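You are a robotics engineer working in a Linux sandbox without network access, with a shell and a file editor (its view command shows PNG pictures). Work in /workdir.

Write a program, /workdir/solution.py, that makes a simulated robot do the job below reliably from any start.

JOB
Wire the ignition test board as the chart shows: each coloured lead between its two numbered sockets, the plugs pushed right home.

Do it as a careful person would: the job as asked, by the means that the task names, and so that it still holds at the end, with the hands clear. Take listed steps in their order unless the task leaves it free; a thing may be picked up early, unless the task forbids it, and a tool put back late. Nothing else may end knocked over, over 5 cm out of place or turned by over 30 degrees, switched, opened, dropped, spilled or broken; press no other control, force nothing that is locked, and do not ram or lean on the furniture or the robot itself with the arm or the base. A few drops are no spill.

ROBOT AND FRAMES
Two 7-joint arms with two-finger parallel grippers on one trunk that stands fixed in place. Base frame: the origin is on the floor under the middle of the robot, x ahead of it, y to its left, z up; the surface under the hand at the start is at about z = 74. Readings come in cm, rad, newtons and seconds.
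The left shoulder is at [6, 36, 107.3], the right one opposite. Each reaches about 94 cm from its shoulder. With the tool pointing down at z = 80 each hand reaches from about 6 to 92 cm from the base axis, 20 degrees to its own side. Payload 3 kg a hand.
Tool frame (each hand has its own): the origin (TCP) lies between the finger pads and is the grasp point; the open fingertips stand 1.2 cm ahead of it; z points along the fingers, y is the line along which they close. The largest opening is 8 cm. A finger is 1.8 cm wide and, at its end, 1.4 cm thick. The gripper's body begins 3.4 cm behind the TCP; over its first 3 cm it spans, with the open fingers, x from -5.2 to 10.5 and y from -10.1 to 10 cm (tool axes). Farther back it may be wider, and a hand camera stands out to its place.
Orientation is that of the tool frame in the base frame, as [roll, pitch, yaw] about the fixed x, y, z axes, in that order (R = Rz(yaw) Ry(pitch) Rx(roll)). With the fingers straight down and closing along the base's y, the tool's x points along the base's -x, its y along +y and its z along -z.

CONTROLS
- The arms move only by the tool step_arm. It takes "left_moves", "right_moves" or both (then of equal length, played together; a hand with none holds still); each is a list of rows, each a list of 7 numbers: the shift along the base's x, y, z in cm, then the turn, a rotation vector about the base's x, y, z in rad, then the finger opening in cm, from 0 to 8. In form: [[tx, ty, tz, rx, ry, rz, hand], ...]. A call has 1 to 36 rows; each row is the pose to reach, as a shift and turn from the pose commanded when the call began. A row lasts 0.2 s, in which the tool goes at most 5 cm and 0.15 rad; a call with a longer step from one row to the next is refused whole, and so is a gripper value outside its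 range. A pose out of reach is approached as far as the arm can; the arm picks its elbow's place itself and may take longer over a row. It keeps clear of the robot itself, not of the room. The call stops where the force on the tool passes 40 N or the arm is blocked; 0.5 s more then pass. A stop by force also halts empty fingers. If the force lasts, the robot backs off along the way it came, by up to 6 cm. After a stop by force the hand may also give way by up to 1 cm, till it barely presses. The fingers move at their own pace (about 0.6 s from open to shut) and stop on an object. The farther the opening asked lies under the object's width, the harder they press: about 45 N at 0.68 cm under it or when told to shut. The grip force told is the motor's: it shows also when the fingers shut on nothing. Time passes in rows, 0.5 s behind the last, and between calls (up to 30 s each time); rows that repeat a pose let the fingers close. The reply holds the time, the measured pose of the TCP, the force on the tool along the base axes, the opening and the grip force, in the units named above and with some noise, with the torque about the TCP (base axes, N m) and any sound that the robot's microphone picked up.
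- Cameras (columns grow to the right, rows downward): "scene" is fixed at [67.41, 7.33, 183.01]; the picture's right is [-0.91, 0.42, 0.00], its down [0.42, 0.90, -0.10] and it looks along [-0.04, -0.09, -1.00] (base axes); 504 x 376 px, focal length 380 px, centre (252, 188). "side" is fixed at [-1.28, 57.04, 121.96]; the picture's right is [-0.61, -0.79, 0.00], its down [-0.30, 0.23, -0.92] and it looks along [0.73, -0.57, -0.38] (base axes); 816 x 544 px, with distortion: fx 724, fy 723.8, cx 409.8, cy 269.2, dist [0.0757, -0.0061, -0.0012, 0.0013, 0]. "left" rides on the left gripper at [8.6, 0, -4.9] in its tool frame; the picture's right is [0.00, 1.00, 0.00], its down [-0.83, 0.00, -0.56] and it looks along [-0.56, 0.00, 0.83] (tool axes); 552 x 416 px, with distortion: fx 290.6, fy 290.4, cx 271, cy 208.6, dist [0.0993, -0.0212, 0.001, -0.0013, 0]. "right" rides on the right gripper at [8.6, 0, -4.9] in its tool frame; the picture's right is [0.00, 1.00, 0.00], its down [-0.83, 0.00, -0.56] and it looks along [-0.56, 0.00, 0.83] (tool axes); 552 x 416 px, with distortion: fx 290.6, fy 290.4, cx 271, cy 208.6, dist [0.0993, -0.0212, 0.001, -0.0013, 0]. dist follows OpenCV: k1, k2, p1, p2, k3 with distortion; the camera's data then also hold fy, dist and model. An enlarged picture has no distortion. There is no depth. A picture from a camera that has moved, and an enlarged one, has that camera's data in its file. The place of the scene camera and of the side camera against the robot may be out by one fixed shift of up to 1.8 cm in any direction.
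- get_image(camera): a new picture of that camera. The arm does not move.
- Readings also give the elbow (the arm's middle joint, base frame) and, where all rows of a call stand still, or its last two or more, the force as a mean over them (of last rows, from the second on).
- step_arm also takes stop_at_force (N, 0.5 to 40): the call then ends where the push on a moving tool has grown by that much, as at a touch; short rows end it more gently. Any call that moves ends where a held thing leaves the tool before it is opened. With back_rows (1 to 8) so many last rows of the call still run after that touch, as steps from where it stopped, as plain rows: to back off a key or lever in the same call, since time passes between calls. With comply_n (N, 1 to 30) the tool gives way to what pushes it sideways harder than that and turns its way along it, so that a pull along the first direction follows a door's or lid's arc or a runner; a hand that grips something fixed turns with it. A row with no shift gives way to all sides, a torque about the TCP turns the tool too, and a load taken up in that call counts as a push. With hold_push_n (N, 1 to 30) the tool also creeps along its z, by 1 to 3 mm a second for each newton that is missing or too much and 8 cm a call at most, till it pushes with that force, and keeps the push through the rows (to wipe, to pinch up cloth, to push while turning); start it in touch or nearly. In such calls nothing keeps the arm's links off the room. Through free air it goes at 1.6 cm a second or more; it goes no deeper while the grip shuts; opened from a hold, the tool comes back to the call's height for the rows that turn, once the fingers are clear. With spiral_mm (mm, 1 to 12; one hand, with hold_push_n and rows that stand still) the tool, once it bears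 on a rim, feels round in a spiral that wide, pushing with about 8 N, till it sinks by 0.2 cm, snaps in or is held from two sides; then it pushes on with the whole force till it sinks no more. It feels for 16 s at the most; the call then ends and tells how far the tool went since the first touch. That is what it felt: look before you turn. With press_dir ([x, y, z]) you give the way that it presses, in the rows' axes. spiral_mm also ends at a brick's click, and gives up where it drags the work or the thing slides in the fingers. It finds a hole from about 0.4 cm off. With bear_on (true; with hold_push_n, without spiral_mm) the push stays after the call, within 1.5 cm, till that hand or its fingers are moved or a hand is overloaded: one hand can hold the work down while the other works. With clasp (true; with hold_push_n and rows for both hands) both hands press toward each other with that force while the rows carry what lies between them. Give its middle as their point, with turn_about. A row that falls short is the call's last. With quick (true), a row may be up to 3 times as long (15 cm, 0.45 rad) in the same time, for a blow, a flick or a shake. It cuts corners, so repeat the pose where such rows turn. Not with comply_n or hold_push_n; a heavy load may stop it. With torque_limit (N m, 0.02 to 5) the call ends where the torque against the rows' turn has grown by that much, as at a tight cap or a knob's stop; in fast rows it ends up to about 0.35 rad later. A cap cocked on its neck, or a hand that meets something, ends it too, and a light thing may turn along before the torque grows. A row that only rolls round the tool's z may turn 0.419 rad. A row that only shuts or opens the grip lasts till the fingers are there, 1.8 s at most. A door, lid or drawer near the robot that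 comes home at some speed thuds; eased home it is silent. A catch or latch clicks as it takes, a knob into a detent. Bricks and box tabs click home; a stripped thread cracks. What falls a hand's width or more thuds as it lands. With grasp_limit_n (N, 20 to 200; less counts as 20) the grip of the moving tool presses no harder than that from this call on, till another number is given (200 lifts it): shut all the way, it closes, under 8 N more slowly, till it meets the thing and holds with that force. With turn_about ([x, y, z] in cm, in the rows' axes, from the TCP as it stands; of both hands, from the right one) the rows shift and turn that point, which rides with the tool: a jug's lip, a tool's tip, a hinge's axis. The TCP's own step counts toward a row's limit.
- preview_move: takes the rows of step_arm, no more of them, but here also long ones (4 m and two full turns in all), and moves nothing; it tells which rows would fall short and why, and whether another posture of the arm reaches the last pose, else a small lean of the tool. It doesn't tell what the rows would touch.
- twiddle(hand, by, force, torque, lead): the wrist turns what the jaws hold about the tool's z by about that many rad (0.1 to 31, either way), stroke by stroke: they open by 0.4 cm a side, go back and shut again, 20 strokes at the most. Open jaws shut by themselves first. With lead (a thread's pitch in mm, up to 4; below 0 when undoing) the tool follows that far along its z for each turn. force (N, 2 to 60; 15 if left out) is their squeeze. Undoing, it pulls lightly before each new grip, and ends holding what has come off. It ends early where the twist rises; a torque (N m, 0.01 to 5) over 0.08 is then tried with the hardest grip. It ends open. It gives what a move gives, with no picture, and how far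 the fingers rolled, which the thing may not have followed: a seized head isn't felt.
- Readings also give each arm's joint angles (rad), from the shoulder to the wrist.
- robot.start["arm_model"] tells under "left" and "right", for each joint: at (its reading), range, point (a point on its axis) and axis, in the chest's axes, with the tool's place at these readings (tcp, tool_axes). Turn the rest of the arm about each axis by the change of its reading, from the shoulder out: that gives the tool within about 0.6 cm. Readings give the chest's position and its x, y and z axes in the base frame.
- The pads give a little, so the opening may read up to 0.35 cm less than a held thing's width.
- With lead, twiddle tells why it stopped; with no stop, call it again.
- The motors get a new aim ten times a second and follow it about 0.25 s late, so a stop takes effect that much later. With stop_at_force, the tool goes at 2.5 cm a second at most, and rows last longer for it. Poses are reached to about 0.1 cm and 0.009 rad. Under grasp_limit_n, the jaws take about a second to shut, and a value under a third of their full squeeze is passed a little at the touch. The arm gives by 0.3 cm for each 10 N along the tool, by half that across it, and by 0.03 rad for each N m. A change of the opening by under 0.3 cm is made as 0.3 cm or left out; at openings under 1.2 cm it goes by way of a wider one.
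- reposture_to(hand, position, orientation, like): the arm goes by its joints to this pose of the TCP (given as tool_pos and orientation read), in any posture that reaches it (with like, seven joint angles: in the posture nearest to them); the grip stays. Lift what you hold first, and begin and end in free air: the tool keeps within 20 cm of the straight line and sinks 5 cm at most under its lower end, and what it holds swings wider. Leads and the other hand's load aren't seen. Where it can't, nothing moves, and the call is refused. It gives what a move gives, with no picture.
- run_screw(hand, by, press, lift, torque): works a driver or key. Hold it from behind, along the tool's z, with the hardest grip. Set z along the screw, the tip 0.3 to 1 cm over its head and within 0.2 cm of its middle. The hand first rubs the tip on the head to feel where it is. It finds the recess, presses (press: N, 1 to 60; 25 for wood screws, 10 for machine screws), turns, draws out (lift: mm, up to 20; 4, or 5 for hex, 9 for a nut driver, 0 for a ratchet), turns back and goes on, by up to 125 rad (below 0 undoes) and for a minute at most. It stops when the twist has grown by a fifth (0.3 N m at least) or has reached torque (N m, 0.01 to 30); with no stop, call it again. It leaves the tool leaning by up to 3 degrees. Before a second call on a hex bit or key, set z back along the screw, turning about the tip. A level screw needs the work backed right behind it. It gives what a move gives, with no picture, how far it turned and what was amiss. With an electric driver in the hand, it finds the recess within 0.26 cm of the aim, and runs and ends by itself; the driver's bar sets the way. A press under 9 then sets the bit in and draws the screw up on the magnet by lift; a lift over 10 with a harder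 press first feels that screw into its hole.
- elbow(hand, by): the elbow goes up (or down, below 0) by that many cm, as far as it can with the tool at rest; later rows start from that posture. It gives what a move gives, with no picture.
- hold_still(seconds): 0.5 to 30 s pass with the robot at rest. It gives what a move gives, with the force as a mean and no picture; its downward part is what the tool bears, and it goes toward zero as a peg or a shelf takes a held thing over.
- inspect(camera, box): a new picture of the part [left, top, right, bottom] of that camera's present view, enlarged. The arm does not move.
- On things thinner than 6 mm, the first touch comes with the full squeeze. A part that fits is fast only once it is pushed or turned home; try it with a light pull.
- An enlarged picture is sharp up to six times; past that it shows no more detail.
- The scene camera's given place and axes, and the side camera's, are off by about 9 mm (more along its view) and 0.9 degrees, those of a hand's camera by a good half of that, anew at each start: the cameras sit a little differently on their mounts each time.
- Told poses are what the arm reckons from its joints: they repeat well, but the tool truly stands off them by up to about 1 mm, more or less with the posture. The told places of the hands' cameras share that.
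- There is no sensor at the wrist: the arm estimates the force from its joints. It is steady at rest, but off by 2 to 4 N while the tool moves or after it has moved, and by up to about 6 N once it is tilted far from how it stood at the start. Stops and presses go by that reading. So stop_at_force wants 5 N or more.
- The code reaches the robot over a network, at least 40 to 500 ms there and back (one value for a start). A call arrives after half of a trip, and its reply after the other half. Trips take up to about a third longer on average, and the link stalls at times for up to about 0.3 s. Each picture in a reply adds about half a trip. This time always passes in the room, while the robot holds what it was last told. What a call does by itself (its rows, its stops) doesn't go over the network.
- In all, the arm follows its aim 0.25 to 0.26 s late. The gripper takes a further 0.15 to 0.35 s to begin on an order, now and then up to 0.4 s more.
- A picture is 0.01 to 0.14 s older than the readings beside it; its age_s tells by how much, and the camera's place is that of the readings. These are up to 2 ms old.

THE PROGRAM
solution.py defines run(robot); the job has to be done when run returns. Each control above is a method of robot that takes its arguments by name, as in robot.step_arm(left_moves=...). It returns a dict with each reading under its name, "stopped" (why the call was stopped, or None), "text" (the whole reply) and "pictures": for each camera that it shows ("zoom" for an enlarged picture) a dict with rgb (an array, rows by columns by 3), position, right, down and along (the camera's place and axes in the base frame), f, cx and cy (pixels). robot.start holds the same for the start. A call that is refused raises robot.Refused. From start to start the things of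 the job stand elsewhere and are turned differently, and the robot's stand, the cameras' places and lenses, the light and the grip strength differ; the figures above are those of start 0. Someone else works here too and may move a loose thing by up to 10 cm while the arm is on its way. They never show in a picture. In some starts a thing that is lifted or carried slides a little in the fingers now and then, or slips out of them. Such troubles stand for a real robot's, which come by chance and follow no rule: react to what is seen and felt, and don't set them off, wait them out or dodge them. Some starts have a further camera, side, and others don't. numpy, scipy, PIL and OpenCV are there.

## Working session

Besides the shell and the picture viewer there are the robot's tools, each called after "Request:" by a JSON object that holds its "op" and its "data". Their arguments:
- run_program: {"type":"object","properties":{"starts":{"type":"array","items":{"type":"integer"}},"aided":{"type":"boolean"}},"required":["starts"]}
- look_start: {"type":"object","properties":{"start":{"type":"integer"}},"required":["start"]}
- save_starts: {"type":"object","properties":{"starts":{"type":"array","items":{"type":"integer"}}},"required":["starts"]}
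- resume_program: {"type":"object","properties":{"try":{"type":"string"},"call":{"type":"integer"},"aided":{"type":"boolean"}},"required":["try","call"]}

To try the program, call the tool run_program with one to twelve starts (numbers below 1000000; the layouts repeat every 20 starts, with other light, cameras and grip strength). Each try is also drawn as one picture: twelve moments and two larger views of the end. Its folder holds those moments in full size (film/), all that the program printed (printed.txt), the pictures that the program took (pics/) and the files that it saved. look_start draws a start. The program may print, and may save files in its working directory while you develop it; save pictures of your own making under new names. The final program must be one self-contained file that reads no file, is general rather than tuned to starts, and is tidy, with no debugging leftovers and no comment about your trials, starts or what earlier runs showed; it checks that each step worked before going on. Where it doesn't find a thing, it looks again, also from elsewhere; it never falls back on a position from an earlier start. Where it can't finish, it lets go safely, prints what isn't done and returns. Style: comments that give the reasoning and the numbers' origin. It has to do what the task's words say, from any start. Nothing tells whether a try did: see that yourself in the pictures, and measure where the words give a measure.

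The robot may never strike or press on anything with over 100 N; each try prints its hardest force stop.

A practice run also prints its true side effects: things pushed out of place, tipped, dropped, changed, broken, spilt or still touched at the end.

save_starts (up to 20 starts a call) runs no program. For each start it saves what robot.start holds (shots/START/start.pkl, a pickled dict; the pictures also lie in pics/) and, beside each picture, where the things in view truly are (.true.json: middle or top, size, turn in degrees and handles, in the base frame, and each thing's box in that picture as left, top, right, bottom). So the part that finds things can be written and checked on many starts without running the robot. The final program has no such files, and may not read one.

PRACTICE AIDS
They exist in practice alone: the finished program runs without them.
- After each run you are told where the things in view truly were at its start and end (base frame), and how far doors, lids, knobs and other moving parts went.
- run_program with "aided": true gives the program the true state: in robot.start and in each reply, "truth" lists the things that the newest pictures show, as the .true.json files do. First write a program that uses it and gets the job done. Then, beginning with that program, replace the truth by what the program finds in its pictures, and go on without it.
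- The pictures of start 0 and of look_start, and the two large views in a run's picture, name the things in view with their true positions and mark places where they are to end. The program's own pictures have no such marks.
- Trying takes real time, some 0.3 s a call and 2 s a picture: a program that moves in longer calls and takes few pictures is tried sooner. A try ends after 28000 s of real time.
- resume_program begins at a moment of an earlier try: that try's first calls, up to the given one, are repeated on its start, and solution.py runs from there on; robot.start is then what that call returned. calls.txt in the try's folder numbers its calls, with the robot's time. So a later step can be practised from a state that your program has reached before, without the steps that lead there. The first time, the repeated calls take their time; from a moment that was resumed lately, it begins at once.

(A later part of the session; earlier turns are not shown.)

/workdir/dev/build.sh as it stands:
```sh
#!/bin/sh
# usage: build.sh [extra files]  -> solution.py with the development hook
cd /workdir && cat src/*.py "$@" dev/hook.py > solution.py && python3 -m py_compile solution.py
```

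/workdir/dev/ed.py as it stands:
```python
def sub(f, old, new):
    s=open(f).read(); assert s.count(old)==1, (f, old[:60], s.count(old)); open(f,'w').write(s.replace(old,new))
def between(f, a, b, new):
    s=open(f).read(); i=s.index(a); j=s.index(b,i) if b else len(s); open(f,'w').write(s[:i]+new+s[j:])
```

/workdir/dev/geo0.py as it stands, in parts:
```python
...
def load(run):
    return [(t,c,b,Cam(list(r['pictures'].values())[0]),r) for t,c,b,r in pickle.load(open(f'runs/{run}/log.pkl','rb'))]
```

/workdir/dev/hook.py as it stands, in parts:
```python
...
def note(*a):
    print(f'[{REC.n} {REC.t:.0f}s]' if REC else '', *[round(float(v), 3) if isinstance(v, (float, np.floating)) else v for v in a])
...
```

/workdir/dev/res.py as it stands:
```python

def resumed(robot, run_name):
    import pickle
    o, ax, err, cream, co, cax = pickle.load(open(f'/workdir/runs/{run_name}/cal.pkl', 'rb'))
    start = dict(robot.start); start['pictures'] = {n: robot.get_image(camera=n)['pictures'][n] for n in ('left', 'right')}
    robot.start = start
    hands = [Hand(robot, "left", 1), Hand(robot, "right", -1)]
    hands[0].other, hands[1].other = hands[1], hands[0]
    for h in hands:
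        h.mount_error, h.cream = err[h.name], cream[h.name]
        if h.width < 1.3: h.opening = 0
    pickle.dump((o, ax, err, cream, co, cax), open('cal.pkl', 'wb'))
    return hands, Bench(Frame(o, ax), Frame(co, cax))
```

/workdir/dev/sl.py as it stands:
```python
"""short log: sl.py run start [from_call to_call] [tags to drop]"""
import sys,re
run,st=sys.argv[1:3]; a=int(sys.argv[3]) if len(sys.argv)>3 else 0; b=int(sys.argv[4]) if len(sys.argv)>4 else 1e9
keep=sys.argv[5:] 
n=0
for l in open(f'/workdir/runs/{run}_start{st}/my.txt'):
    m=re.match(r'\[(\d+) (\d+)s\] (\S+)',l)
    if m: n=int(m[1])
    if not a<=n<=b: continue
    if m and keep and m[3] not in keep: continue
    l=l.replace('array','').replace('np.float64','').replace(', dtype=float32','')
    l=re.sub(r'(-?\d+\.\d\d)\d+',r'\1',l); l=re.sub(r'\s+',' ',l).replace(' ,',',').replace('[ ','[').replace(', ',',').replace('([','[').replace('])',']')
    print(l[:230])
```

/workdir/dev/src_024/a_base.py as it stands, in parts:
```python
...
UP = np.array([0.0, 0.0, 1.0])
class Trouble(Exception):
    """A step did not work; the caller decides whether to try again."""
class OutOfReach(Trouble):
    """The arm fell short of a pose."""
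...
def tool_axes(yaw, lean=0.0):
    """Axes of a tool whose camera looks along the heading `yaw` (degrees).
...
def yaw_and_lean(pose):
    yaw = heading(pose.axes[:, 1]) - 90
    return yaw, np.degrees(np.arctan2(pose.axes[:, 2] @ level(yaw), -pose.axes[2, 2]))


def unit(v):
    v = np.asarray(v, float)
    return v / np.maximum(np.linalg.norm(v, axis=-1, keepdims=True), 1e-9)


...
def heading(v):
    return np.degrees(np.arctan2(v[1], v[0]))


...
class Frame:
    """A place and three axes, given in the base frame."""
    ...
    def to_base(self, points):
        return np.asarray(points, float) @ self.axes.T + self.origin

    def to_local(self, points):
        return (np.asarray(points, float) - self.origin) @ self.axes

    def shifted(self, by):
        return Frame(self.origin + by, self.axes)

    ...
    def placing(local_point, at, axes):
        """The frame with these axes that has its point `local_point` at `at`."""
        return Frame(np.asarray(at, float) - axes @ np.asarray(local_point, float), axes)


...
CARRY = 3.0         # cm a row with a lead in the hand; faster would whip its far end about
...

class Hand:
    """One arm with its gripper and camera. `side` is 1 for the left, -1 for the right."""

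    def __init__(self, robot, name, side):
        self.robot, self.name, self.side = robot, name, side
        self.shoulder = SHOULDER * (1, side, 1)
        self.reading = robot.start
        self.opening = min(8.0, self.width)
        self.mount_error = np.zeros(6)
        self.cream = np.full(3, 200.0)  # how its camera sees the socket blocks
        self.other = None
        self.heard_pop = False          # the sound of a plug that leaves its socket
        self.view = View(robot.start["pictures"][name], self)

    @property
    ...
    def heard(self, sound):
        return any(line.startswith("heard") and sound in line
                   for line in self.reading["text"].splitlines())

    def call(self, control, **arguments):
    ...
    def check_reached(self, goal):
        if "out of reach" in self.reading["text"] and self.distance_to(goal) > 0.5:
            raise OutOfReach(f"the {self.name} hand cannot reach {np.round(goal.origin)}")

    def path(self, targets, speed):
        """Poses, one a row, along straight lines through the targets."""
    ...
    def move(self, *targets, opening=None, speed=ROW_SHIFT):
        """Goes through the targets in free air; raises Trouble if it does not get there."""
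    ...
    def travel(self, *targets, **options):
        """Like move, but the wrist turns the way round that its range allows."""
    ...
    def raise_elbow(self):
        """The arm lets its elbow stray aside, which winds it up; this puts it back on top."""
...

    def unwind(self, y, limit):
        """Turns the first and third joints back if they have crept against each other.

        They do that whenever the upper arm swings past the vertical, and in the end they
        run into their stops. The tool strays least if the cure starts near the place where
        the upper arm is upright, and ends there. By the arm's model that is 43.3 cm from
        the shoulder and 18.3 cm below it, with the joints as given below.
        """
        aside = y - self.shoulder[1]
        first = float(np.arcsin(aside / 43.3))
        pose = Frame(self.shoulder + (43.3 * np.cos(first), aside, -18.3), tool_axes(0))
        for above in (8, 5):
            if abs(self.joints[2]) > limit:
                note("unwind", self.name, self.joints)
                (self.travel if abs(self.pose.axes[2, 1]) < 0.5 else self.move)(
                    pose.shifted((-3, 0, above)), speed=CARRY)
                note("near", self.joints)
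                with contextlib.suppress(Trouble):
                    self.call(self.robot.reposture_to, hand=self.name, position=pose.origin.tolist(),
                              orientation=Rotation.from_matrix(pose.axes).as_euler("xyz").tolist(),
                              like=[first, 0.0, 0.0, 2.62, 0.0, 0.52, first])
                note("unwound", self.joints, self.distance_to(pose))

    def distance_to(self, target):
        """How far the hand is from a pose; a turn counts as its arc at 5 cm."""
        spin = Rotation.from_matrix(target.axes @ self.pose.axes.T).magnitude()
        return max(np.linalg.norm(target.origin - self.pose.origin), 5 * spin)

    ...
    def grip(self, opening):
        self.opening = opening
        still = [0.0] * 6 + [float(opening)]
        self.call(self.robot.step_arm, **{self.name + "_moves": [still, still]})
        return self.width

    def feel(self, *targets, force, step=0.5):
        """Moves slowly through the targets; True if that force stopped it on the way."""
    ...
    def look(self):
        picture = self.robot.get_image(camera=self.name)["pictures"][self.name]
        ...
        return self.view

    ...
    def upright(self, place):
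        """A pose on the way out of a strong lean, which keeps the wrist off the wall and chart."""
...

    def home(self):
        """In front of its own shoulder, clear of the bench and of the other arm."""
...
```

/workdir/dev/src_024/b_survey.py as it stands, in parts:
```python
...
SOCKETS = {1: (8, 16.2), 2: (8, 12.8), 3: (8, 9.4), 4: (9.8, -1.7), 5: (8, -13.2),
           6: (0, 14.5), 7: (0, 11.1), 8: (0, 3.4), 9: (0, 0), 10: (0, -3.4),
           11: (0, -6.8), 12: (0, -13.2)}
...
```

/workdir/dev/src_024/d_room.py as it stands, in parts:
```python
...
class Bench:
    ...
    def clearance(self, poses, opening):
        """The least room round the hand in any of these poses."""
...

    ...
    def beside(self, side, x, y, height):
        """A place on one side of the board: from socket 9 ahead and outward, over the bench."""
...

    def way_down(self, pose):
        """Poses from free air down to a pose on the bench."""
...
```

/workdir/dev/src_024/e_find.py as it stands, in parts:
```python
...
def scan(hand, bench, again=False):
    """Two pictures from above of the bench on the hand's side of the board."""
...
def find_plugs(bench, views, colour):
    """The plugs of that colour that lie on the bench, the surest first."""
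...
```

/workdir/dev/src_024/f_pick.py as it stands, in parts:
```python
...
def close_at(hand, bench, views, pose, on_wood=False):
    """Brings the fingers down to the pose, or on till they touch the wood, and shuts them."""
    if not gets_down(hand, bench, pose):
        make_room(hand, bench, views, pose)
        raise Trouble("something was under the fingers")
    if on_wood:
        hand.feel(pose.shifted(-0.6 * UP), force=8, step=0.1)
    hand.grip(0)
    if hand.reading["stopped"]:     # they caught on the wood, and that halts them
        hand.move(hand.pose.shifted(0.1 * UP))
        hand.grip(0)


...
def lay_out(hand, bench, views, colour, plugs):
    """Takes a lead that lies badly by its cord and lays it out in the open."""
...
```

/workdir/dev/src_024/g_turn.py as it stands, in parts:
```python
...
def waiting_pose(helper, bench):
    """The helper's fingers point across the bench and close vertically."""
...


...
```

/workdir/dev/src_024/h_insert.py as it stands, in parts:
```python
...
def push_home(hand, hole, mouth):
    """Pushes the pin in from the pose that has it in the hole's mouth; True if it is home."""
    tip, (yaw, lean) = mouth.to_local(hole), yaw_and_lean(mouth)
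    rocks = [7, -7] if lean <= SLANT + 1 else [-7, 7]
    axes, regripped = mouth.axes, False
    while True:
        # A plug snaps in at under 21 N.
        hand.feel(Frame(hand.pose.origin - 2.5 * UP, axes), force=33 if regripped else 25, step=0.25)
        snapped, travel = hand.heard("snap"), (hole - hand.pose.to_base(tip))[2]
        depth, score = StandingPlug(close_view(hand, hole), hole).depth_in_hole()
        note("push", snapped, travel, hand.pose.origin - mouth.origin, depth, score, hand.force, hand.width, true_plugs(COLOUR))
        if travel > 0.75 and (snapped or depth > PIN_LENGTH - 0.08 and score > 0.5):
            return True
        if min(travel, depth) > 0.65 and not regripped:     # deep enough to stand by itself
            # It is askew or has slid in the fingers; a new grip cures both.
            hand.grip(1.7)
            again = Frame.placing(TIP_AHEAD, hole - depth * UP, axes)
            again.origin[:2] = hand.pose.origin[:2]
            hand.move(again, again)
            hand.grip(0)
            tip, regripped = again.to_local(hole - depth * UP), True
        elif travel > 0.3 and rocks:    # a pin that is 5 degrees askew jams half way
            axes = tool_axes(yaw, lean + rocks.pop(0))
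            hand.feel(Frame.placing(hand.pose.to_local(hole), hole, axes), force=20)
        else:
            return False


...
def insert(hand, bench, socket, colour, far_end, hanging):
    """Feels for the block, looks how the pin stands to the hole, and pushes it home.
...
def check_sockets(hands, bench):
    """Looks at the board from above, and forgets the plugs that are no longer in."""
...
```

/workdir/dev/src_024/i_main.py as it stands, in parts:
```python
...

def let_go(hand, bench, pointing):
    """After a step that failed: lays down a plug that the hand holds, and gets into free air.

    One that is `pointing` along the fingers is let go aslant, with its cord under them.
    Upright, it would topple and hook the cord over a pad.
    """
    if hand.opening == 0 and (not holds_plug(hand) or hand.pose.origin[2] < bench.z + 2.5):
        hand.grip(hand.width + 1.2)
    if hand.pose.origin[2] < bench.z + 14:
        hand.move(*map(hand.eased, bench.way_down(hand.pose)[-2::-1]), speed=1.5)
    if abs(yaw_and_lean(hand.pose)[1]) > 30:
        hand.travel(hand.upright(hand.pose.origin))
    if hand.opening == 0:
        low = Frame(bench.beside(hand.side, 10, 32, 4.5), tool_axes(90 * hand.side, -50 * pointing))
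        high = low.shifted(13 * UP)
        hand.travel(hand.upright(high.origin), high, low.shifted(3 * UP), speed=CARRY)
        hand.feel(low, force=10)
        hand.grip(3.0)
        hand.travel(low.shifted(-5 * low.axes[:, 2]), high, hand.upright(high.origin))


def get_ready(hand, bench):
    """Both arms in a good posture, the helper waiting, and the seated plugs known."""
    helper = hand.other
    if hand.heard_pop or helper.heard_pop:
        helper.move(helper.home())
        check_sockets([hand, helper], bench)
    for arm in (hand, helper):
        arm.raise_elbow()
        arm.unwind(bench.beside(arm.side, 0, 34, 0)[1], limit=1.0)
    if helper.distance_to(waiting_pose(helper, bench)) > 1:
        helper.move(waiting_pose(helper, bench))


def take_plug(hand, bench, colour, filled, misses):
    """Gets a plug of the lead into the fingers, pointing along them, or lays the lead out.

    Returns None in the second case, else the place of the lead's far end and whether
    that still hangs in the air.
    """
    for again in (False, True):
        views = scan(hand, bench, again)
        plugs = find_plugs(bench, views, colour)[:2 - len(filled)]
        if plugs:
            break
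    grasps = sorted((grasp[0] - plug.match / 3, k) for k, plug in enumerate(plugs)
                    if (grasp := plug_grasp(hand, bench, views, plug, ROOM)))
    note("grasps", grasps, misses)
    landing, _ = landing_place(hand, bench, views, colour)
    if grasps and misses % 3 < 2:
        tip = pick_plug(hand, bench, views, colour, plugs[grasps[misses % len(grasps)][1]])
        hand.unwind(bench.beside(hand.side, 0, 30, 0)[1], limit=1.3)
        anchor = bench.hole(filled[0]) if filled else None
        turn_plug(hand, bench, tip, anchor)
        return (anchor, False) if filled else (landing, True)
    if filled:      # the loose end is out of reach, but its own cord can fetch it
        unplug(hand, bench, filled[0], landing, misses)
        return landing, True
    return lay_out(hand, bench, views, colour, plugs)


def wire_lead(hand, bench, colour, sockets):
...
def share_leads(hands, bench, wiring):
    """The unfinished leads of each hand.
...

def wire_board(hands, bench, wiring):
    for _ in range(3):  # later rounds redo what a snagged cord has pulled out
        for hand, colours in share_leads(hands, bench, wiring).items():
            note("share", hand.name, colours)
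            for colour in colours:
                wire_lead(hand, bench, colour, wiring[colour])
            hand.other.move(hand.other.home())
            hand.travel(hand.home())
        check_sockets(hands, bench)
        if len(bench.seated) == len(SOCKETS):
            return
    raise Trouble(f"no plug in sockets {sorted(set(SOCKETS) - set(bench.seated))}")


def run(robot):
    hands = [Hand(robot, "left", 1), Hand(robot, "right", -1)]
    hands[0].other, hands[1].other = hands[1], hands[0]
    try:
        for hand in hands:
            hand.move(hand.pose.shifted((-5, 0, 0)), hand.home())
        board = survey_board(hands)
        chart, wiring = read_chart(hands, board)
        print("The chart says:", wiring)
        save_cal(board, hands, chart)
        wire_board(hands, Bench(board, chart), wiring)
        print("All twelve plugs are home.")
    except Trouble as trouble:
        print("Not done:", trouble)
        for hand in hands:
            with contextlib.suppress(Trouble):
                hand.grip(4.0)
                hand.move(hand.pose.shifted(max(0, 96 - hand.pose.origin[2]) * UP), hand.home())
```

```bash
cd /workdir && python3 dev/sl.py 024 1002 | grep -B5 -A4 -E "push False|tip None" | cut -c1-140; echo; python3 dev/sl.py 024 1003 | grep -B4 -A2 -E "push False|tip None" | cut -c1-140; echo; python3 dev/sl.py 024 1006 | grep -B2 -A3 -E "push False|tip None" | cut -c1-140; echo;  python3 dev/sl.py 024 1059 | grep -B2 -A2 -E "tip None" | cut -c1-140
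```

```text
[181 393s] pin 0.41 [0.4 -1.5 -2.4] [0. 0. 0.1] 1.04 
[186 404s] regripped 1.07 [0.6 3.1 -0.3] [-0.5 -1. -4.7] 0.06 
[188 410s] yaws 9 12 [(-0.07,10),(-0.05,20),(0.16,0),(0.33,-10)] 14 
[191 418s] tip [0.05 -0.10 0. ] [-0.08 -0.03 0.01] -0.01 0.0 0.58 1.07 [] 
[192 420s] body {'blue': 1.0,'green': 0.35} -0.62 
[197 426s] push False 0.63 [0.05 0.06 -0.63 ] 0.60 0.65 [-1.2 1.5 3.1] 1.07 [] 
[200 430s] push True 0.92 [-0.21 0.05 -0.94 ] 0.95 0.65 [0.1 2. 2.1] 1.07 [] 
[209 449s] plugs white [([69.35,18.24,243.75,1.5,0. ],[0.98,0.98]),([64.67,20.61,243.75,0.,0. ],[nan,0.99])] [0.98,0.79,0.98,0.79,0.63,0.53,
[209 449s] grasps [] 0 
[209 449s] landing 11.0 0.0 
--
[365 811s] regripped 1.11 [0.4 -2.9 -2.8] [0.7 3.1 -1.3] 0.06 
[367 817s] yaws 10 12 [(0.11,-10),(0.26,0),(0.42,10),(0.83,20)] 30 
[370 826s] tip [0.06 -0.03 0. ] [0.03 0.01 0.16] -0.16 3.0 0.58 1.07 [] 
[371 828s] body {'green': 1.0} -1.13 
[376 834s] push True 0.67 [-0.07 0.11 -0.68 ] 0.66 0.65 [-0.7 0.7 -1.4] 1.07 [] 
[381 842s] push False 0.90 [-0.00 0.09 -0.74 ] 0.86 0.63 [-1. 2. -1.5] 1.07 [] 
[384 846s] push False 0.97 [-0.25 0.15 -0.85 ] 1.02 0.63 [-0.3 0.5 -0.3] 1.07 [] 
[391 864s] elbow right -7.68 -5.19 [1.07,-0.17,-1.01,2.58,-0.85,0.89,-0.86] 
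[394 867s] plugs yellow [([41.6,-35.51,69.75,-1.5,0. ],[0.95,0.98]),([46.52,-37.24,69.75,-4.5,0.03],[0.9,0.96])] [0.96,0.92,0.96,0.93,0.56,0
[394 867s] grasps [((-0.30),1),((-0.25),0)] 0 
[394 867s] landing 11.0 0.0 
--
[523 1166s] elbow right -11.18 -6.02 [1.01,-0.24,-0.88,2.53,-0.26,0.78,-1.23] 
[525 1170s] meet [49.92 -27.34 96.00] [] 
[527 1174s] pin 0.41 [0.5 4.1 -1.7] [0.9 -0.2 -2.5] 1.04 
[532 1185s] regripped 1.07 [0. -0.1 -1.7] [-0.1 2.4 -0.5] 0.04 
[534 1191s] yaws 4 12 [(1.08,0),(1.1,0),(1.44,10),(1.47,10)] 6 
[537 1200s] tip None [0.13 0.00 0.11] -0.11 -2.25 0.58 1.07 [] 
[538 1203s] yaws 4 12 [(1.08,0),(1.1,0),(1.44,10),(1.47,10)] 6 
[541 1208s] tip None [0.08 -0.00 0.08] -0.08 0.75 0.59 1.07 [] 
[542 1211s] yaws 4 12 [(1.08,0),(1.1,0),(1.44,10),(1.47,10)] 6 
[545 1216s] tip None [0.12 0.00 0.10] -0.10 -0.75 0.6 1.07 [] 
[546 1219s] body {'plain': 0.88} -1.71 
[549 1223s] push True 0.94 [0.05 0.03 -0.95 ] 0.87 0.65 [1.4 0.1 -1.2] 1.07 [] 
[569 1270s] checked [1,2,3,4,5,6,7,8,9,10,11,12] 
All twelve plugs are home. 

[464 907s] regripped 1.1 [3.5 0.8 -1.8] [-2.1 -1. -2.9] 0.10 
[466 911s] yaws 5 12 [(-0.17,-10),(-0.12,-10),(-0.08,0),(-0.07,0)] 10 
[471 928s] tip [0.08 0.03 -0. ] [0.13 -0.05 0.01 ] -0.01 -0.25 0.73 1.1 [] 
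[472 930s] body {'yellow': 1.0} -0.88 
[475 934s] push False 0.64 [-0.04 -0.06 -0.65 ] 0.66 0.74 [-3.3 -4.5 6.2] 1.1 [] 
[478 937s] push True 1.05 [-0.12 -0.05 -1.1 ] 0.86 0.55 [-2.4 -1.3 1. ] 1.1 [] 
[482 947s] unwind right [2.79,0.64,-2.23,2.92,0.66,0.51,0.11] 

[386 789s] regripped 1.08 [-1.7 1.1 0. ] [0. 2.8 -1.2] 0.08 
[388 794s] yaws 5 12 [(-0.18,-10),(-0.14,-10),(-0.08,0),(-0.08,0)] 8 
[393 810s] tip None [0.25 0.07 0.20] -0.20 -2.5 0.53 1.08 [] 
[394 812s] yaws 5 12 [(-0.18,-10),(-0.14,-10),(-0.08,0),(-0.08,0)] 8 
[397 817s] tip None [0.15 0.04 0.18] -0.18 -1.0 0.56 1.08 [] 
[398 819s] yaws 5 12 [(-0.18,-10),(-0.14,-10),(-0.08,0),(-0.08,0)] 8 
[401 823s] tip None [0.11 0.04 0.20] -0.20 0.87 0.56 1.08 [] 
[402 826s] body {'yellow': 1.0} -1.07 
[407 831s] push True 0.97 [0. 0.05 -0.97 ] 0.92 0.62 [-1.7 2.1 2.6] 1.08 [] 
[416 849s] plugs yellow [([56.,-33.52,261.,-6.,0. ],[0.95,0.96])] [0.96,0.95,0.74,0.54,0.46,0.54,0.53,0.54] [] 

[436 852s] regripped 1.09 [3.6 -1.8 -1.7] [1.3 -1.9 1.1] 0.04 
[438 857s] yaws 4 12 [(1.06,-10),(1.09,0),(1.1,0),(1.1,-10)] 6 
[441 865s] tip None [0.49 -0.00 0.03] -0.03 19.5 0.35 1.09 [] 
[442 868s] yaws 4 12 [(1.06,-10),(1.09,0),(1.1,0),(1.1,-10)] 6 
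[445 871s] tip None [0.21 0.03 0.02] -0.02 31.25 0.34 1.09 [] 
[446 874s] yaws 4 12 [(1.06,-10),(1.09,0),(1.1,0),(1.1,-10)] 6 
[449 877s] tip None [-0.02 0.04 0.02] -0.02 38.0 0.34 1.09 [] 
[455 885s] push True 0.94 [-0.05 0.02 -0.94 ] 0.92 0.63 [-0.7 1.5 2.9] 1.09 [] 
[464 901s] plugs yellow [([35.05,-42.57,102.75,1.5,0. ],[0.96,0.99]),([39.91,-41.29,91.5,-7.5,0. ],[0.95,0.97])] [0.97,0.96,0.96,0.97,0.79,0
--
[482 933s] regripped 1.12 [2.6 -2. -1.6] [0. -1.9 1.4] 0.04 
[484 938s] yaws 5 12 [(-0.19,-10),(-0.15,-10),(-0.08,0),(-0.08,0)] 8 
[489 954s] tip None [0.09 0.05 0.26] -0.26 17.87 0.58 1.12 [] 
[490 956s] yaws 5 12 [(-0.19,-10),(-0.15,-10),(-0.08,0),(-0.08,0)] 8 
[493 961s] tip None [0.16 0.06 0.25] -0.25 3.62 0.56 1.12 [] 
[494 963s] yaws 5 12 [(-0.19,-10),(-0.15,-10),(-0.08,0),(-0.08,0)] 8 
[497 967s] tip None [0.16 0.02 0.24] -0.24 3.25 0.57 1.12 [] 
[498 969s] body {'yellow': 1.0} -1.27 
[498 969s] yaws 5 15.25 [(-0.17,-20),(-0.07,-20),(-0.06,-10),(-0.01,-10)] 10 
[501 973s] tip None [0.01 -0.01 0.03] -0.03 0.0 0.63 1.12 [] 
[502 975s] body {'yellow': 1.0} -1.10 
[507 980s] push False 0.68 [0.02 0.03 -0.69 ] 0.45 0.67 [2.2 -1.1 1.5] 1.12 [] 
```

```bash
cd /workdir && cat dev/ed.py && python3 - <<'E'
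import sys; sys.path.insert(0,'dev')
from ed import *
sub('src/a_base.py','''        self.heard_pop = False          # the sound of a plug that leaves its socket
''','''        self.heard_pop = False          # the sound of a plug that leaves its socket
        self.stuck = False              # a joint's stop cut its last move short
''')
sub('src/a_base.py','''        if "out of reach" in self.reading["text"] and self.distance_to(goal) > 0.5:
            raise OutOfReach(f"the {self.name} hand cannot reach {np.round(goal.origin)}")
''','''        short = "out of reach" in self.reading["text"] and self.distance_to(goal) > 0.5
        self.stuck = short and "at its end" in self.reading["text"]
        if short:
            raise OutOfReach(f"the {self.name} hand cannot reach {np.round(goal.origin)}")
''')
between('src/a_base.py','    def unwind(self, y, limit):','    def distance_to(self, target):','''    def pose_at(self, joints):
        """The tool's pose at these joint angles, by the arm's model."""
        model = self.robot.start["arm_model"][self.name]
        pose = Frame(model["tcp"], np.transpose(model["tool_axes"]))
        for k in reversed(range(len(joints))):
            spin = Rotation.from_rotvec((joints[k] - model["at"][k]) * unit(model["axis"][k]))
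            pose = Frame(model["point"][k] + spin.apply(pose.origin - model["point"][k]),
                         spin.as_matrix() @ pose.axes)
        return pose.shifted(self.reading["chest position"])

    def reposture(self, joints):
        """Goes to these angles by the joints, unless the robot refuses that."""
        pose = self.pose_at(joints)
        with contextlib.suppress(Trouble):
            self.call(self.robot.reposture_to, hand=self.name, position=pose.origin.tolist(),
                      orientation=Rotation.from_matrix(pose.axes).as_euler("xyz").tolist(),
                      like=joints.tolist())
            self.stuck = False

    def unwind(self, y, limit):
        """Turns the first and third joints back if they have crept against each other.

        They do that whenever the upper arm swings past the vertical, and in the end they
        run into their stops. The tool strays least if the cure starts near the place where
        the upper arm is upright, and ends there: 43.3 cm from the shoulder, by the arm's model.
        """
        joints = plain_posture(np.arcsin((y - self.shoulder[1]) / 43.3), 0, 2.62)
        for above in (8, 5):
            if abs(self.joints[2]) > limit:
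                note("unwind", self.name, self.joints)
                (self.travel if abs(self.pose.axes[2, 1]) < 0.5 else self.move)(
                    Frame(self.pose_at(joints).origin + (-3, 0, above), tool_axes(0)), speed=CARRY)
                self.reposture(joints)
                note("unwound", self.joints, self.pose.origin)

''')
sub('src/a_base.py','''class Hand:
''','''def plain_posture(swing, shoulder, elbow):
    """Joint angles with the elbow on top, the fingers down and the camera ahead."""
    return np.array([swing, shoulder, 0, elbow, 0, np.pi - shoulder - elbow, swing])


class Hand:
''')
sub('src/f_pick.py','''        hand.feel(pose.shifted(-0.6 * UP), force=8, step=0.1)
    hand.grip(0)
    if hand.reading["stopped"]:     # they caught on the wood, and that halts them
        hand.move(hand.pose.shifted(0.1 * UP))
        hand.grip(0)
''','''        hand.feel(pose.shifted(-0.6 * UP), force=8, step=0.1)
        hand.move(hand.pose.shifted(0.09 * UP))     # tips that scrape the wood catch on it
    hand.grip(0)
''')
sub('src/f_pick.py','''"""Brings the fingers down to the pose, or on till they touch the wood, and shuts them."""''','''"""Brings the fingers down to the pose, or to a millimetre over the wood, and shuts them."""''')
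sub('src/h_insert.py','''        snapped, travel = hand.heard("snap"), (hole - hand.pose.to_base(tip))[2]
''','''        snapped, travel = snapped or hand.heard("snap"), (hole - hand.pose.to_base(tip))[2]
''')
sub('src/h_insert.py','''    axes, regripped = mouth.axes, False
''','''    axes, regripped, snapped = mouth.axes, False, False
''')
sub('src/h_insert.py','''            hand.feel(Frame.placing(hand.pose.to_local(hole), hole, axes), force=20)
''','''            hand.feel(Frame.placing(hand.pose.to_local(hole), hole, axes), force=20)
            snapped |= hand.heard("snap")
''')
sub('src/i_main.py','''def let_go(hand, bench, pointing):''','''def unfold(hand, bench):
    """Frees a stuck arm by its joints, on the way with the most room that strays least."""
    def cost(joints):
        way = [hand.pose_at(step) for step in np.linspace(hand.joints, joints, 9)[1:]]
        places = np.array([pose.origin for pose in way])
        # The cords arch up to 12 cm over the bench.
        room = min(bench.clearance(way, hand.opening), places[:, 2].min() - bench.z - 12, 5)
        return np.linalg.norm(places - hand.pose.origin, axis=1).max() / 10 - room

    if hand.stuck:
        swing = np.radians(heading(hand.pose.origin - hand.shoulder))
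        postures = itertools.product(swing + np.array([-0.3, 0, 0.3]), np.arange(-0.8, 0.3, 0.2),
                                     (2.3, 2.5, 2.7, 2.85))
        for joints in sorted(itertools.starmap(plain_posture, postures), key=cost)[:10]:
            if hand.stuck:
                note("UNFOLD", hand.name, hand.joints, joints, cost(joints))
                hand.reposture(joints)


def let_go(hand, bench, pointing):''')
sub('src/i_main.py','''    if hand.pose.origin[2] < bench.z + 14:
        hand.move(*map(hand.eased, bench.way_down(hand.pose)[-2::-1]), speed=1.5)
    if abs(yaw_and_lean(hand.pose)[1]) > 30:
        hand.travel(hand.upright(hand.pose.origin))
''','''    with contextlib.suppress(OutOfReach):
        if hand.pose.origin[2] < bench.z + 14:
            hand.move(*map(hand.eased, bench.way_down(hand.pose)[-2::-1]), speed=1.5)
        if abs(yaw_and_lean(hand.pose)[1]) > 30:
            hand.travel(hand.upright(hand.pose.origin))
    unfold(hand, bench)
''')
between('src/i_main.py','def get_ready(hand, bench):','def take_plug(','''def get_ready(hand, bench):
    """Both arms in a good posture, the helper waiting, and the seated plugs known."""
    helper = hand.other
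    for arm in (hand, helper):
        unfold(arm, bench)
    if hand.heard_pop or helper.heard_pop:
        helper.move(helper.home())
        check_sockets([hand, helper], bench)
    waiting = waiting_pose(helper, bench)
    for arm in (hand, helper, helper):  # the way to its waiting pose may wind the helper up anew
        arm.raise_elbow()
        arm.unwind(bench.beside(arm.side, 0, 34, 0)[1], limit=1.0)
        if arm is helper and helper.distance_to(waiting) > 1:
            helper.move(waiting)


''')
between('src/i_main.py','def wire_board(hands, bench, wiring):','def run(robot):','''def wire_board(hands, bench, wiring):
    for _ in range(4):  # later rounds redo what a snagged cord has pulled out
        try:
            for hand, colours in share_leads(hands, bench, wiring).items():
                note("share", hand.name, colours)
                for colour in colours:
                    wire_lead(hand, bench, colour, wiring[colour])
                hand.other.move(hand.other.home())
                hand.travel(hand.home())
            check_sockets(hands, bench)
            if len(bench.seated) == len(SOCKETS):
                return
        except Trouble as trouble:
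            print(trouble)
            note("TROUBLE outside")
            for hand in hands:
                unfold(hand, bench)
                hand.move(hand.home())
    raise Trouble(f"no plug in sockets {sorted(set(SOCKETS) - set(bench.seated))}")


''')
E
sh dev/build.sh; cat dev/x8.py | head -50
```

```text
def sub(f, old, new):
    s=open(f).read(); assert s.count(old)==1, (f, old[:60], s.count(old)); open(f,'w').write(s.replace(old,new))
def between(f, a, b, new):
    s=open(f).read(); i=s.index(a); j=s.index(b,i) if b else len(s); open(f,'w').write(s[:i]+new+s[j:])

def which(robot):
    import glob, pickle
    for d in sorted(glob.glob('/workdir/runs/020_*') + glob.glob('/workdir/runs/016_*')):
        r = pickle.load(open(d + '/rec.pkl', 'rb'))[3]
        if np.allclose(r['pictures']['scene']['position'], robot.start['pictures']['scene']['position']) and r['left_tool_pos'] == robot.start['left_tool_pos']:
            return d.split('/')[-1]

def rocking(hands, bench, errors, socket):
    global COLOUR; COLOUR = 'red'
    hand = hands[0]; get_ready(hand, bench)
    far, _ = take_plug(hand, bench, 'red', [], 0)
    hole, lean, tip = bench.hole(socket), SLANT, TIP_AHEAD
    yaw, beside = stances(hand, bench, socket, lean, tip, far)[0]
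    aside = (beside.to_base(tip) - hole) * (1, 1, 0)
    land_far_end(hand, bench, far, beside.shifted(13 * UP))
    for e in errors:
        for k in range(2):
            beside = Frame.placing(tip, hole + aside, tool_axes(yaw, lean + e * k))
            touch_down(hand, beside, [])
            touching, view = hand.pose, close_view(hand, hole); expected = touching.to_base(tip)
            place, tilt, score = StandingPlug(view, np.array([*expected[:2], hole[2]])).on_block()
            seen = hole_middle(view, hole, 0.5); note('tip', e * k, lean, tilt, score, expected[2] - hole[2])
            hand.move(touching.shifted(0.45 * UP)); tip = touching.to_local(place)
            if not k: lean += tilt
        ok = find_hole(hand, seen, Frame(touching.origin + seen - place, beside.axes), False)
        note('RESULT', e, ok)
        if ok: hand.feel(hand.pose.shifted(2 * UP), force=28, step=0.25)

def laying(hands, bench, colour, side):
    global COLOUR; COLOUR = colour
    hand = hands[side]; get_ready(hand, bench)
    far, _ = take_plug(hand, bench, colour, [], 0)
    socket = 11 if side else 2
    yaw, beside = stances(hand, bench, socket, SLANT, TIP_AHEAD, far)[0]
    land_far_end(hand, bench, far, beside.shifted(13 * UP)); touch_down(hand, beside, [])
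    for k in range(2):
        let_go(hand, bench, True); hand.look(); note('laid', hand.joints, true_plugs(colour))
        get_ready(hand, bench)
        if not k: take_plug(hand, bench, colour, [], 0)
    find_plugs(bench, scan(hand, bench), colour)

def crowding(hands, bench, gap, turn_by):
    global COLOUR; COLOUR = 'red'
    hand = hands[0]; get_ready(hand, bench)
    views = scan(hand, bench); a, b = sorted(find_plugs(bench, views, 'red')[:2], key=lambda p: -p.centre[0])
    pick_plug(hand, bench, views, 'red', a)
    yaw = b.state[2]
    pose = Frame((*(b.centre + gap * level(yaw + 90))[:2], bench.z + 2.6), tool_axes(yaw + turn_by))
    hand.travel(pose.shifted(3 * UP), pose); hand.grip(1.6); hand.move(pose.shifted(14 * UP))
```

```bash
cd /workdir && cat > dev/x9.py <<'E'

def which(robot):
    import glob, pickle
    for d in sorted(glob.glob('/workdir/runs/024_*')):
        r = pickle.load(open(d + '/rec.pkl', 'rb'))[3]
        if np.allclose(r['pictures']['scene']['position'], robot.start['pictures']['scene']['position']) and r['left_tool_pos'] == robot.start['left_tool_pos']:
            return d.split('/')[-1]

def run(robot):
    name = which(robot)
    hands, bench = resumed(robot, name)
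    for hand in hands:
        hand.move(hand.pose.shifted((-5, 0, 0)), hand.home())
    for hand, q in ((hands[1], [1.58, 0.33, -1.63, 2.51, -2.3, -0.57, 2.07]), (hands[0], [-1.58, 0.33, 1.63, 2.51, 2.3, -0.57, -2.07]),
                    (hands[1], [2.85, 0.64, -2.23, 2.92, 0.66, 0.51, 0.11])):
        q = np.array(q)
        goal = hand.pose_at(q); note('goal', goal.origin, bench.clearance([goal], 1.9), bench.wall)
        hand.grip(1.9)
        # in small steps by the joints, high up
        start = plain_posture(np.radians(heading(goal.origin - hand.shoulder)), -0.8, 2.85)
        hand.reposture(start); note('start', hand.joints, hand.pose.origin)
        for f in (0.33, 0.66, 1):
            hand.reposture(start + (q - start) * f); note('step', hand.joints, hand.pose.origin, hand.reading['stopped'])
        hand.look()
        try:
            hand.move(hand.pose.shifted((0, 0, 4)), speed=1.5); note('moved', hand.joints)
            hand.move(hand.pose.shifted((0, 10, 0)), speed=1.5); note('moved', hand.joints)
        except Trouble as t: note('trouble', t, hand.stuck, hand.joints)
        let_go(hand, bench, False); note('after', hand.joints, hand.pose.origin, hand.reading['stopped'], hand.reading['text'][:300].replace('\n', ' '))
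        get_ready(hand, bench); note('ready', hand.joints, hand.other.joints)
        hand.other.move(hand.other.home()); hand.travel(hand.home())
    # cord grasp with the new lift
    global COLOUR
    for hand, COLOUR in ((hands[0], 'white'), (hands[1], 'black'), (hands[0], 'blue'), (hands[1], 'green')):
        views = scan(hand, bench)
        try: lay_out(hand, bench, views, COLOUR, find_plugs(bench, views, COLOUR)[:2])
        except Trouble as t: note('trouble', t); let_go(hand, bench, False)
        hand.travel(hand.home())
E
sh dev/build.sh dev/res.py dev/x9.py
```

```text
(no output)
```

Request:
{"op": "run_program", "data": {"starts": [1059,1001,1000,1002,1011,1007], "aided": true}}

```text
start 1059: the program ran to its end; ended at 49 s after 28 calls; force stops 0; side effects: none; picture: runs/025_start1059/film.png
truly, at the start (base frame, cm): red lead middle [35.2, 24.6, 74.3]; red plug middle [33.1, 13.0, 74.6], turned -178.0 degrees; red plug middle [38.3, 13.2, 74.6], turned 2.0 degrees; blue lead middle [49.1, 25.0, 74.3]; blue plug middle [44.9, 14.0, 74.6], turned 171.0 degrees; blue plug middle [50.0, 13.3, 74.6], turned 171.0 degrees; white lead middle [65.9, 25.4, 74.2]; white plug middle [60.6, 15.1, 74.6], turned 162.0 degrees; white plug middle [65.5, 13.4, 74.6], turned -18.0 degrees; yellow lead middle [40.1, -53.2, 74.4]; yellow plug middle [35.0, -42.6, 74.6], turned 12.0 degrees; yellow plug middle [39.9, -41.3, 74.6], turned 1.0 degrees; green lead middle [43.3, -49.3, 74.3]; green plug middle [46.1, -37.9, 74.6], turned 154.0 degrees; green plug middle [50.7, -40.3, 74.6], turned 156.0 degrees; black lead middle [62.6, -52.2, 74.3]
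truly, at the end (base frame, cm): red lead middle [35.2, 24.6, 74.3]; red plug middle [33.1, 13.0, 74.6], turned -178.0 degrees; red plug middle [38.3, 13.2, 74.6], turned 2.0 degrees; blue lead middle [49.1, 25.0, 74.3]; blue plug middle [44.9, 14.0, 74.6], turned 171.0 degrees; blue plug middle [50.0, 13.3, 74.6], turned 171.0 degrees; white lead middle [65.9, 25.4, 74.2]; white plug middle [60.6, 15.1, 74.6], turned 162.0 degrees; white plug middle [65.5, 13.4, 74.6], turned -18.0 degrees; yellow lead middle [40.1, -53.2, 74.4]; yellow plug middle [35.0, -42.6, 74.6], turned 12.0 degrees; yellow plug middle [39.9, -41.3, 74.6], turned 1.0 degrees; green lead middle [43.3, -49.3, 74.3]; green plug middle [46.1, -37.9, 74.6], turned 154.0 degrees; green plug middle [50.7, -40.3, 74.6], turned 156.0 degrees; black lead middle [62.6, -52.2, 74.3]
CRASH ^^^^^
  File "solution.py", line 335, in move
    self.check_reached(goal)
    ~~~~~~~~~~~~~~~~~~^^^^^^
  File "solution.py", line 297, in check_reached
    raise OutOfReach(f"the {self.name} hand cannot reach {np.round(goal.origin)}")
<run_path>.OutOfReach: the left hand cannot reach [43. 52. 97.]

start 1001: the program ran to its end; ended at 43 s after 24 calls; force stops 0; side effects: none; picture: runs/025_start1001/film.png
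truly, at the start (base frame, cm): red lead middle [32.9, 32.0, 74.3]; red plug middle [30.6, 20.5, 74.6], turned -179.0 degrees; red plug middle [35.8, 20.6, 74.6], turned 2.0 degrees; blue lead middle [45.4, 36.0, 74.3]; blue plug middle [39.3, 25.9, 74.6], turned 162.0 degrees; blue plug middle [44.2, 24.3, 74.6], turned 161.0 degrees; white lead middle [57.3, 35.4, 74.3]; white plug middle [54.9, 23.8, 74.6], turned -179.0 degrees; white plug middle [60.1, 23.9, 74.6], turned 1.0 degrees; yellow lead middle [29.6, -42.5, 74.3]; yellow plug middle [30.3, -30.7, 74.6], turned 164.0 degrees; yellow plug middle [35.3, -32.1, 74.6], turned -16.0 degrees; green lead middle [40.9, -43.7, 74.3]; green plug middle [41.9, -32.0, 74.6], turned 163.0 degrees; green plug middle [46.8, -33.5, 74.6], turned -17.0 degrees; black lead middle [51.3, -39.7, 74.3]
truly, at the end (base frame, cm): red lead middle [32.9, 32.0, 74.3]; red plug middle [30.6, 20.5, 74.6], turned -179.0 degrees; red plug middle [35.8, 20.6, 74.6], turned 2.0 degrees; blue lead middle [45.4, 36.0, 74.3]; blue plug middle [39.3, 25.9, 74.6], turned 162.0 degrees; blue plug middle [44.2, 24.3, 74.6], turned 161.0 degrees; white lead middle [57.3, 35.4, 74.3]; white plug middle [54.9, 23.8, 74.6], turned -179.0 degrees; white plug middle [60.1, 23.9, 74.6], turned 1.0 degrees; yellow lead middle [29.6, -42.5, 74.3]; yellow plug middle [30.3, -30.7, 74.6], turned 164.0 degrees; yellow plug middle [35.3, -32.1, 74.6], turned -16.0 degrees; green lead middle [40.9, -43.7, 74.3]; green plug middle [41.9, -32.0, 74.6], turned 163.0 degrees; green plug middle [46.8, -33.5, 74.6], turned -17.0 degrees; black lead middle [51.3, -39.7, 74.3]
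CRASH ^^^^^
  File "solution.py", line 335, in move
    self.check_reached(goal)
    ~~~~~~~~~~~~~~~~~~^^^^^^
  File "solution.py", line 297, in check_reached
    raise OutOfReach(f"the {self.name} hand cannot reach {np.round(goal.origin)}")
<run_path>.OutOfReach: the left hand cannot reach [46. 42. 97.]

start 1000: the program ran to its end; ended at 38 s after 24 calls; force stops 0; side effects: none; picture: runs/025_start1000/film.png
truly, at the start (base frame, cm): red lead middle [58.0, 31.9, 74.3]; red plug middle [52.7, 21.2, 74.6], turned 167.0 degrees; red plug middle [57.8, 20.2, 74.6], turned 167.0 degrees; blue lead middle [64.4, 32.2, 74.3]; blue plug middle [66.7, 20.5, 74.6], turned 24.0 degrees; blue plug middle [71.5, 22.7, 74.6], turned 25.0 degrees; white lead middle [78.9, 35.0, 74.3]; white plug middle [78.5, 23.2, 74.6], turned -170.0 degrees; white plug middle [83.6, 24.2, 74.6], turned 10.0 degrees; yellow lead middle [61.5, -42.6, 74.3]; yellow plug middle [55.6, -32.3, 74.6], turned -163.0 degrees; yellow plug middle [60.6, -30.8, 74.6], turned 17.0 degrees; green lead middle [69.4, -43.7, 74.3]; green plug middle [68.2, -32.0, 74.6], turned 173.0 degrees; green plug middle [73.4, -32.6, 74.6], turned -7.0 degrees; black lead middle [85.7, -42.6, 74.3]
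truly, at the end (base frame, cm): red lead middle [58.0, 31.9, 74.3]; red plug middle [52.7, 21.2, 74.6], turned 167.0 degrees; red plug middle [57.8, 20.2, 74.6], turned 167.0 degrees; blue lead middle [64.4, 32.2, 74.3]; blue plug middle [66.7, 20.5, 74.6], turned 24.0 degrees; blue plug middle [71.5, 22.7, 74.6], turned 25.0 degrees; white lead middle [78.9, 35.0, 74.3]; white plug middle [78.5, 23.2, 74.6], turned -170.0 degrees; white plug middle [83.6, 24.2, 74.6], turned 10.0 degrees; yellow lead middle [61.5, -42.6, 74.3]; yellow plug middle [55.6, -32.3, 74.6], turned -163.0 degrees; yellow plug middle [60.6, -30.8, 74.6], turned 17.0 degrees; green lead middle [69.4, -43.7, 74.3]; green plug middle [68.2, -32.0, 74.6], turned 173.0 degrees; green plug middle [73.4, -32.6, 74.6], turned -7.0 degrees; black lead middle [85.7, -42.6, 74.3]
CRASH ^^^^^
  File "solution.py", line 335, in move
    self.check_reached(goal)
    ~~~~~~~~~~~~~~~~~~^^^^^^
  File "solution.py", line 297, in check_reached
    raise OutOfReach(f"the {self.name} hand cannot reach {np.round(goal.origin)}")
<run_path>.OutOfReach: the left hand cannot reach [46. 43. 97.]

start 1002: the program ran to its end; ended at 45 s after 24 calls; force stops 0; side effects: none; picture: runs/025_start1002/film.png
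truly, at the start (base frame, cm): red lead middle [44.7, 30.4, 74.3]; red plug middle [42.8, 18.7, 74.6], turned -177.0 degrees; red plug middle [48.0, 19.1, 74.6], turned 4.0 degrees; blue lead middle [58.8, 31.4, 74.3]; blue plug middle [54.2, 20.5, 74.6], turned 170.0 degrees; blue plug middle [59.3, 19.6, 74.6], turned 170.0 degrees; white lead middle [70.7, 30.4, 74.2]; white plug middle [64.5, 20.7, 74.6], turned 153.0 degrees; white plug middle [69.2, 18.3, 74.6], turned -27.0 degrees; yellow lead middle [40.1, -47.3, 74.3]; yellow plug middle [41.5, -35.6, 74.6], turned 160.0 degrees; yellow plug middle [46.4, -37.3, 74.6], turned -19.0 degrees; green lead middle [51.9, -43.5, 74.3]; green plug middle [51.2, -31.7, 74.6], turned 171.0 degrees; green plug middle [56.3, -32.5, 74.6], turned -9.0 degrees; black lead middle [64.1, -47.5, 74.3]
truly, at the end (base frame, cm): red lead middle [44.7, 30.4, 74.3]; red plug middle [42.8, 18.7, 74.6], turned -177.0 degrees; red plug middle [48.0, 19.1, 74.6], turned 4.0 degrees; blue lead middle [58.8, 31.4, 74.3]; blue plug middle [54.2, 20.5, 74.6], turned 170.0 degrees; blue plug middle [59.3, 19.6, 74.6], turned 170.0 degrees; white lead middle [70.7, 30.4, 74.2]; white plug middle [64.5, 20.7, 74.6], turned 153.0 degrees; white plug middle [69.2, 18.3, 74.6], turned -27.0 degrees; yellow lead middle [40.1, -47.3, 74.3]; yellow plug middle [41.5, -35.6, 74.6], turned 160.0 degrees; yellow plug middle [46.4, -37.3, 74.6], turned -19.0 degrees; green lead middle [51.9, -43.5, 74.3]; green plug middle [51.2, -31.7, 74.6], turned 171.0 degrees; green plug middle [56.3, -32.5, 74.6], turned -9.0 degrees; black lead middle [64.1, -47.5, 74.3]
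CRASH ^^^^^
  File "solution.py", line 335, in move
    self.check_reached(goal)
    ~~~~~~~~~~~~~~~~~~^^^^^^
  File "solution.py", line 297, in check_reached
    raise OutOfReach(f"the {self.name} hand cannot reach {np.round(goal.origin)}")
<run_path>.OutOfReach: the left hand cannot reach [45. 46. 97.]

start 1011: the program ran to its end; ended at 39 s after 24 calls; force stops 0; side effects: none; picture: runs/025_start1011/film.png
truly, at the start (base frame, cm): red lead middle [42.9, 34.7, 74.3]; red plug middle [35.9, 25.4, 74.6], turned -23.0 degrees; red plug middle [40.5, 23.0, 74.6], turned -21.0 degrees; blue lead middle [47.2, 35.8, 74.3]; blue plug middle [44.8, 24.3, 74.6], turned -8.0 degrees; blue plug middle [49.5, 24.3, 74.6], turned 178.0 degrees; white lead middle [61.2, 34.4, 74.3]; white plug middle [59.3, 22.7, 74.6], turned -176.0 degrees; white plug middle [64.5, 23.1, 74.6], turned 4.0 degrees; yellow lead middle [35.2, -44.1, 74.3]; yellow plug middle [35.3, -32.3, 74.6], turned 167.0 degrees; yellow plug middle [40.3, -33.5, 74.6], turned -13.0 degrees; green lead middle [52.0, -40.1, 74.3]; green plug middle [48.8, -28.7, 74.6], turned 3.0 degrees; green plug middle [54.1, -28.5, 74.6], turned 180.0 degrees; black lead middle [57.5, -40.9, 74.3]
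truly, at the end (base frame, cm): red lead middle [42.9, 34.7, 74.3]; red plug middle [35.9, 25.4, 74.6], turned -23.0 degrees; red plug middle [40.5, 23.0, 74.6], turned -21.0 degrees; blue lead middle [47.2, 35.8, 74.3]; blue plug middle [44.8, 24.3, 74.6], turned -8.0 degrees; blue plug middle [49.5, 24.3, 74.6], turned 178.0 degrees; white lead middle [61.2, 34.4, 74.3]; white plug middle [59.3, 22.7, 74.6], turned -176.0 degrees; white plug middle [64.5, 23.1, 74.6], turned 4.0 degrees; yellow lead middle [35.2, -44.1, 74.3]; yellow plug middle [35.3, -32.3, 74.6], turned 167.0 degrees; yellow plug middle [40.3, -33.5, 74.6], turned -13.0 degrees; green lead middle [52.0, -40.1, 74.3]; green plug middle [48.8, -28.7, 74.6], turned 3.0 degrees; green plug middle [54.1, -28.5, 74.6], turned 180.0 degrees; black lead middle [57.5, -40.9, 74.3]
CRASH ^^^^^
  File "solution.py", line 335, in move
    self.check_reached(goal)
    ~~~~~~~~~~~~~~~~~~^^^^^^
  File "solution.py", line 297, in check_reached
    raise OutOfReach(f"the {self.name} hand cannot reach {np.round(goal.origin)}")
<run_path>.OutOfReach: the left hand cannot reach [46. 41. 97.]

start 1007: the program ran to its end; ended at 46 s after 24 calls; force stops 0; side effects: none; picture: runs/025_start1007/film.png
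truly, at the start (base frame, cm): red lead middle [31.8, 44.0, 74.4]; red plug middle [32.2, 31.8, 74.6], turned -171.0 degrees; red plug middle [35.7, 33.6, 74.6], turned -171.0 degrees; blue lead middle [38.7, 41.5, 74.3]; blue plug middle [43.2, 30.6, 74.6], turned 31.0 degrees; blue plug middle [47.5, 33.5, 74.6], turned 36.0 degrees; white lead middle [59.8, 44.0, 74.3]; white plug middle [55.9, 32.8, 74.6], turned 174.0 degrees; white plug middle [61.1, 32.2, 74.6], turned -6.0 degrees; yellow lead middle [34.6, -31.7, 74.3]; yellow plug middle [30.7, -20.5, 74.6], turned -174.0 degrees; yellow plug middle [35.9, -20.0, 74.6], turned 7.0 degrees; green lead middle [46.0, -33.4, 74.3]; green plug middle [42.8, -22.1, 74.6], turned -177.0 degrees; green plug middle [48.0, -21.8, 74.6], turned 3.0 degrees; black lead middle [53.4, -34.6, 74.3]
truly, at the end (base frame, cm): red lead middle [31.8, 44.0, 74.4]; red plug middle [32.2, 31.8, 74.6], turned -171.0 degrees; red plug middle [35.7, 33.6, 74.6], turned -171.0 degrees; blue lead middle [38.7, 41.5, 74.3]; blue plug middle [43.2, 30.6, 74.6], turned 31.0 degrees; blue plug middle [47.5, 33.5, 74.6], turned 36.0 degrees; white lead middle [59.8, 44.0, 74.3]; white plug middle [55.9, 32.8, 74.6], turned 174.0 degrees; white plug middle [61.1, 32.2, 74.6], turned -6.0 degrees; yellow lead middle [34.6, -31.7, 74.3]; yellow plug middle [30.7, -20.5, 74.6], turned -174.0 degrees; yellow plug middle [35.9, -20.0, 74.6], turned 7.0 degrees; green lead middle [46.0, -33.4, 74.3]; green plug middle [42.8, -22.1, 74.6], turned -177.0 degrees; green plug middle [48.0, -21.8, 74.6], turned 3.0 degrees; black lead middle [53.4, -34.6, 74.3]
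CRASH ^^^^^
  File "solution.py", line 335, in move
    self.check_reached(goal)
    ~~~~~~~~~~~~~~~~~~^^^^^^
  File "solution.py", line 297, in check_reached
    raise OutOfReach(f"the {self.name} hand cannot reach {np.round(goal.origin)}")
<run_path>.OutOfReach: the left hand cannot reach [46. 33. 97.]
```

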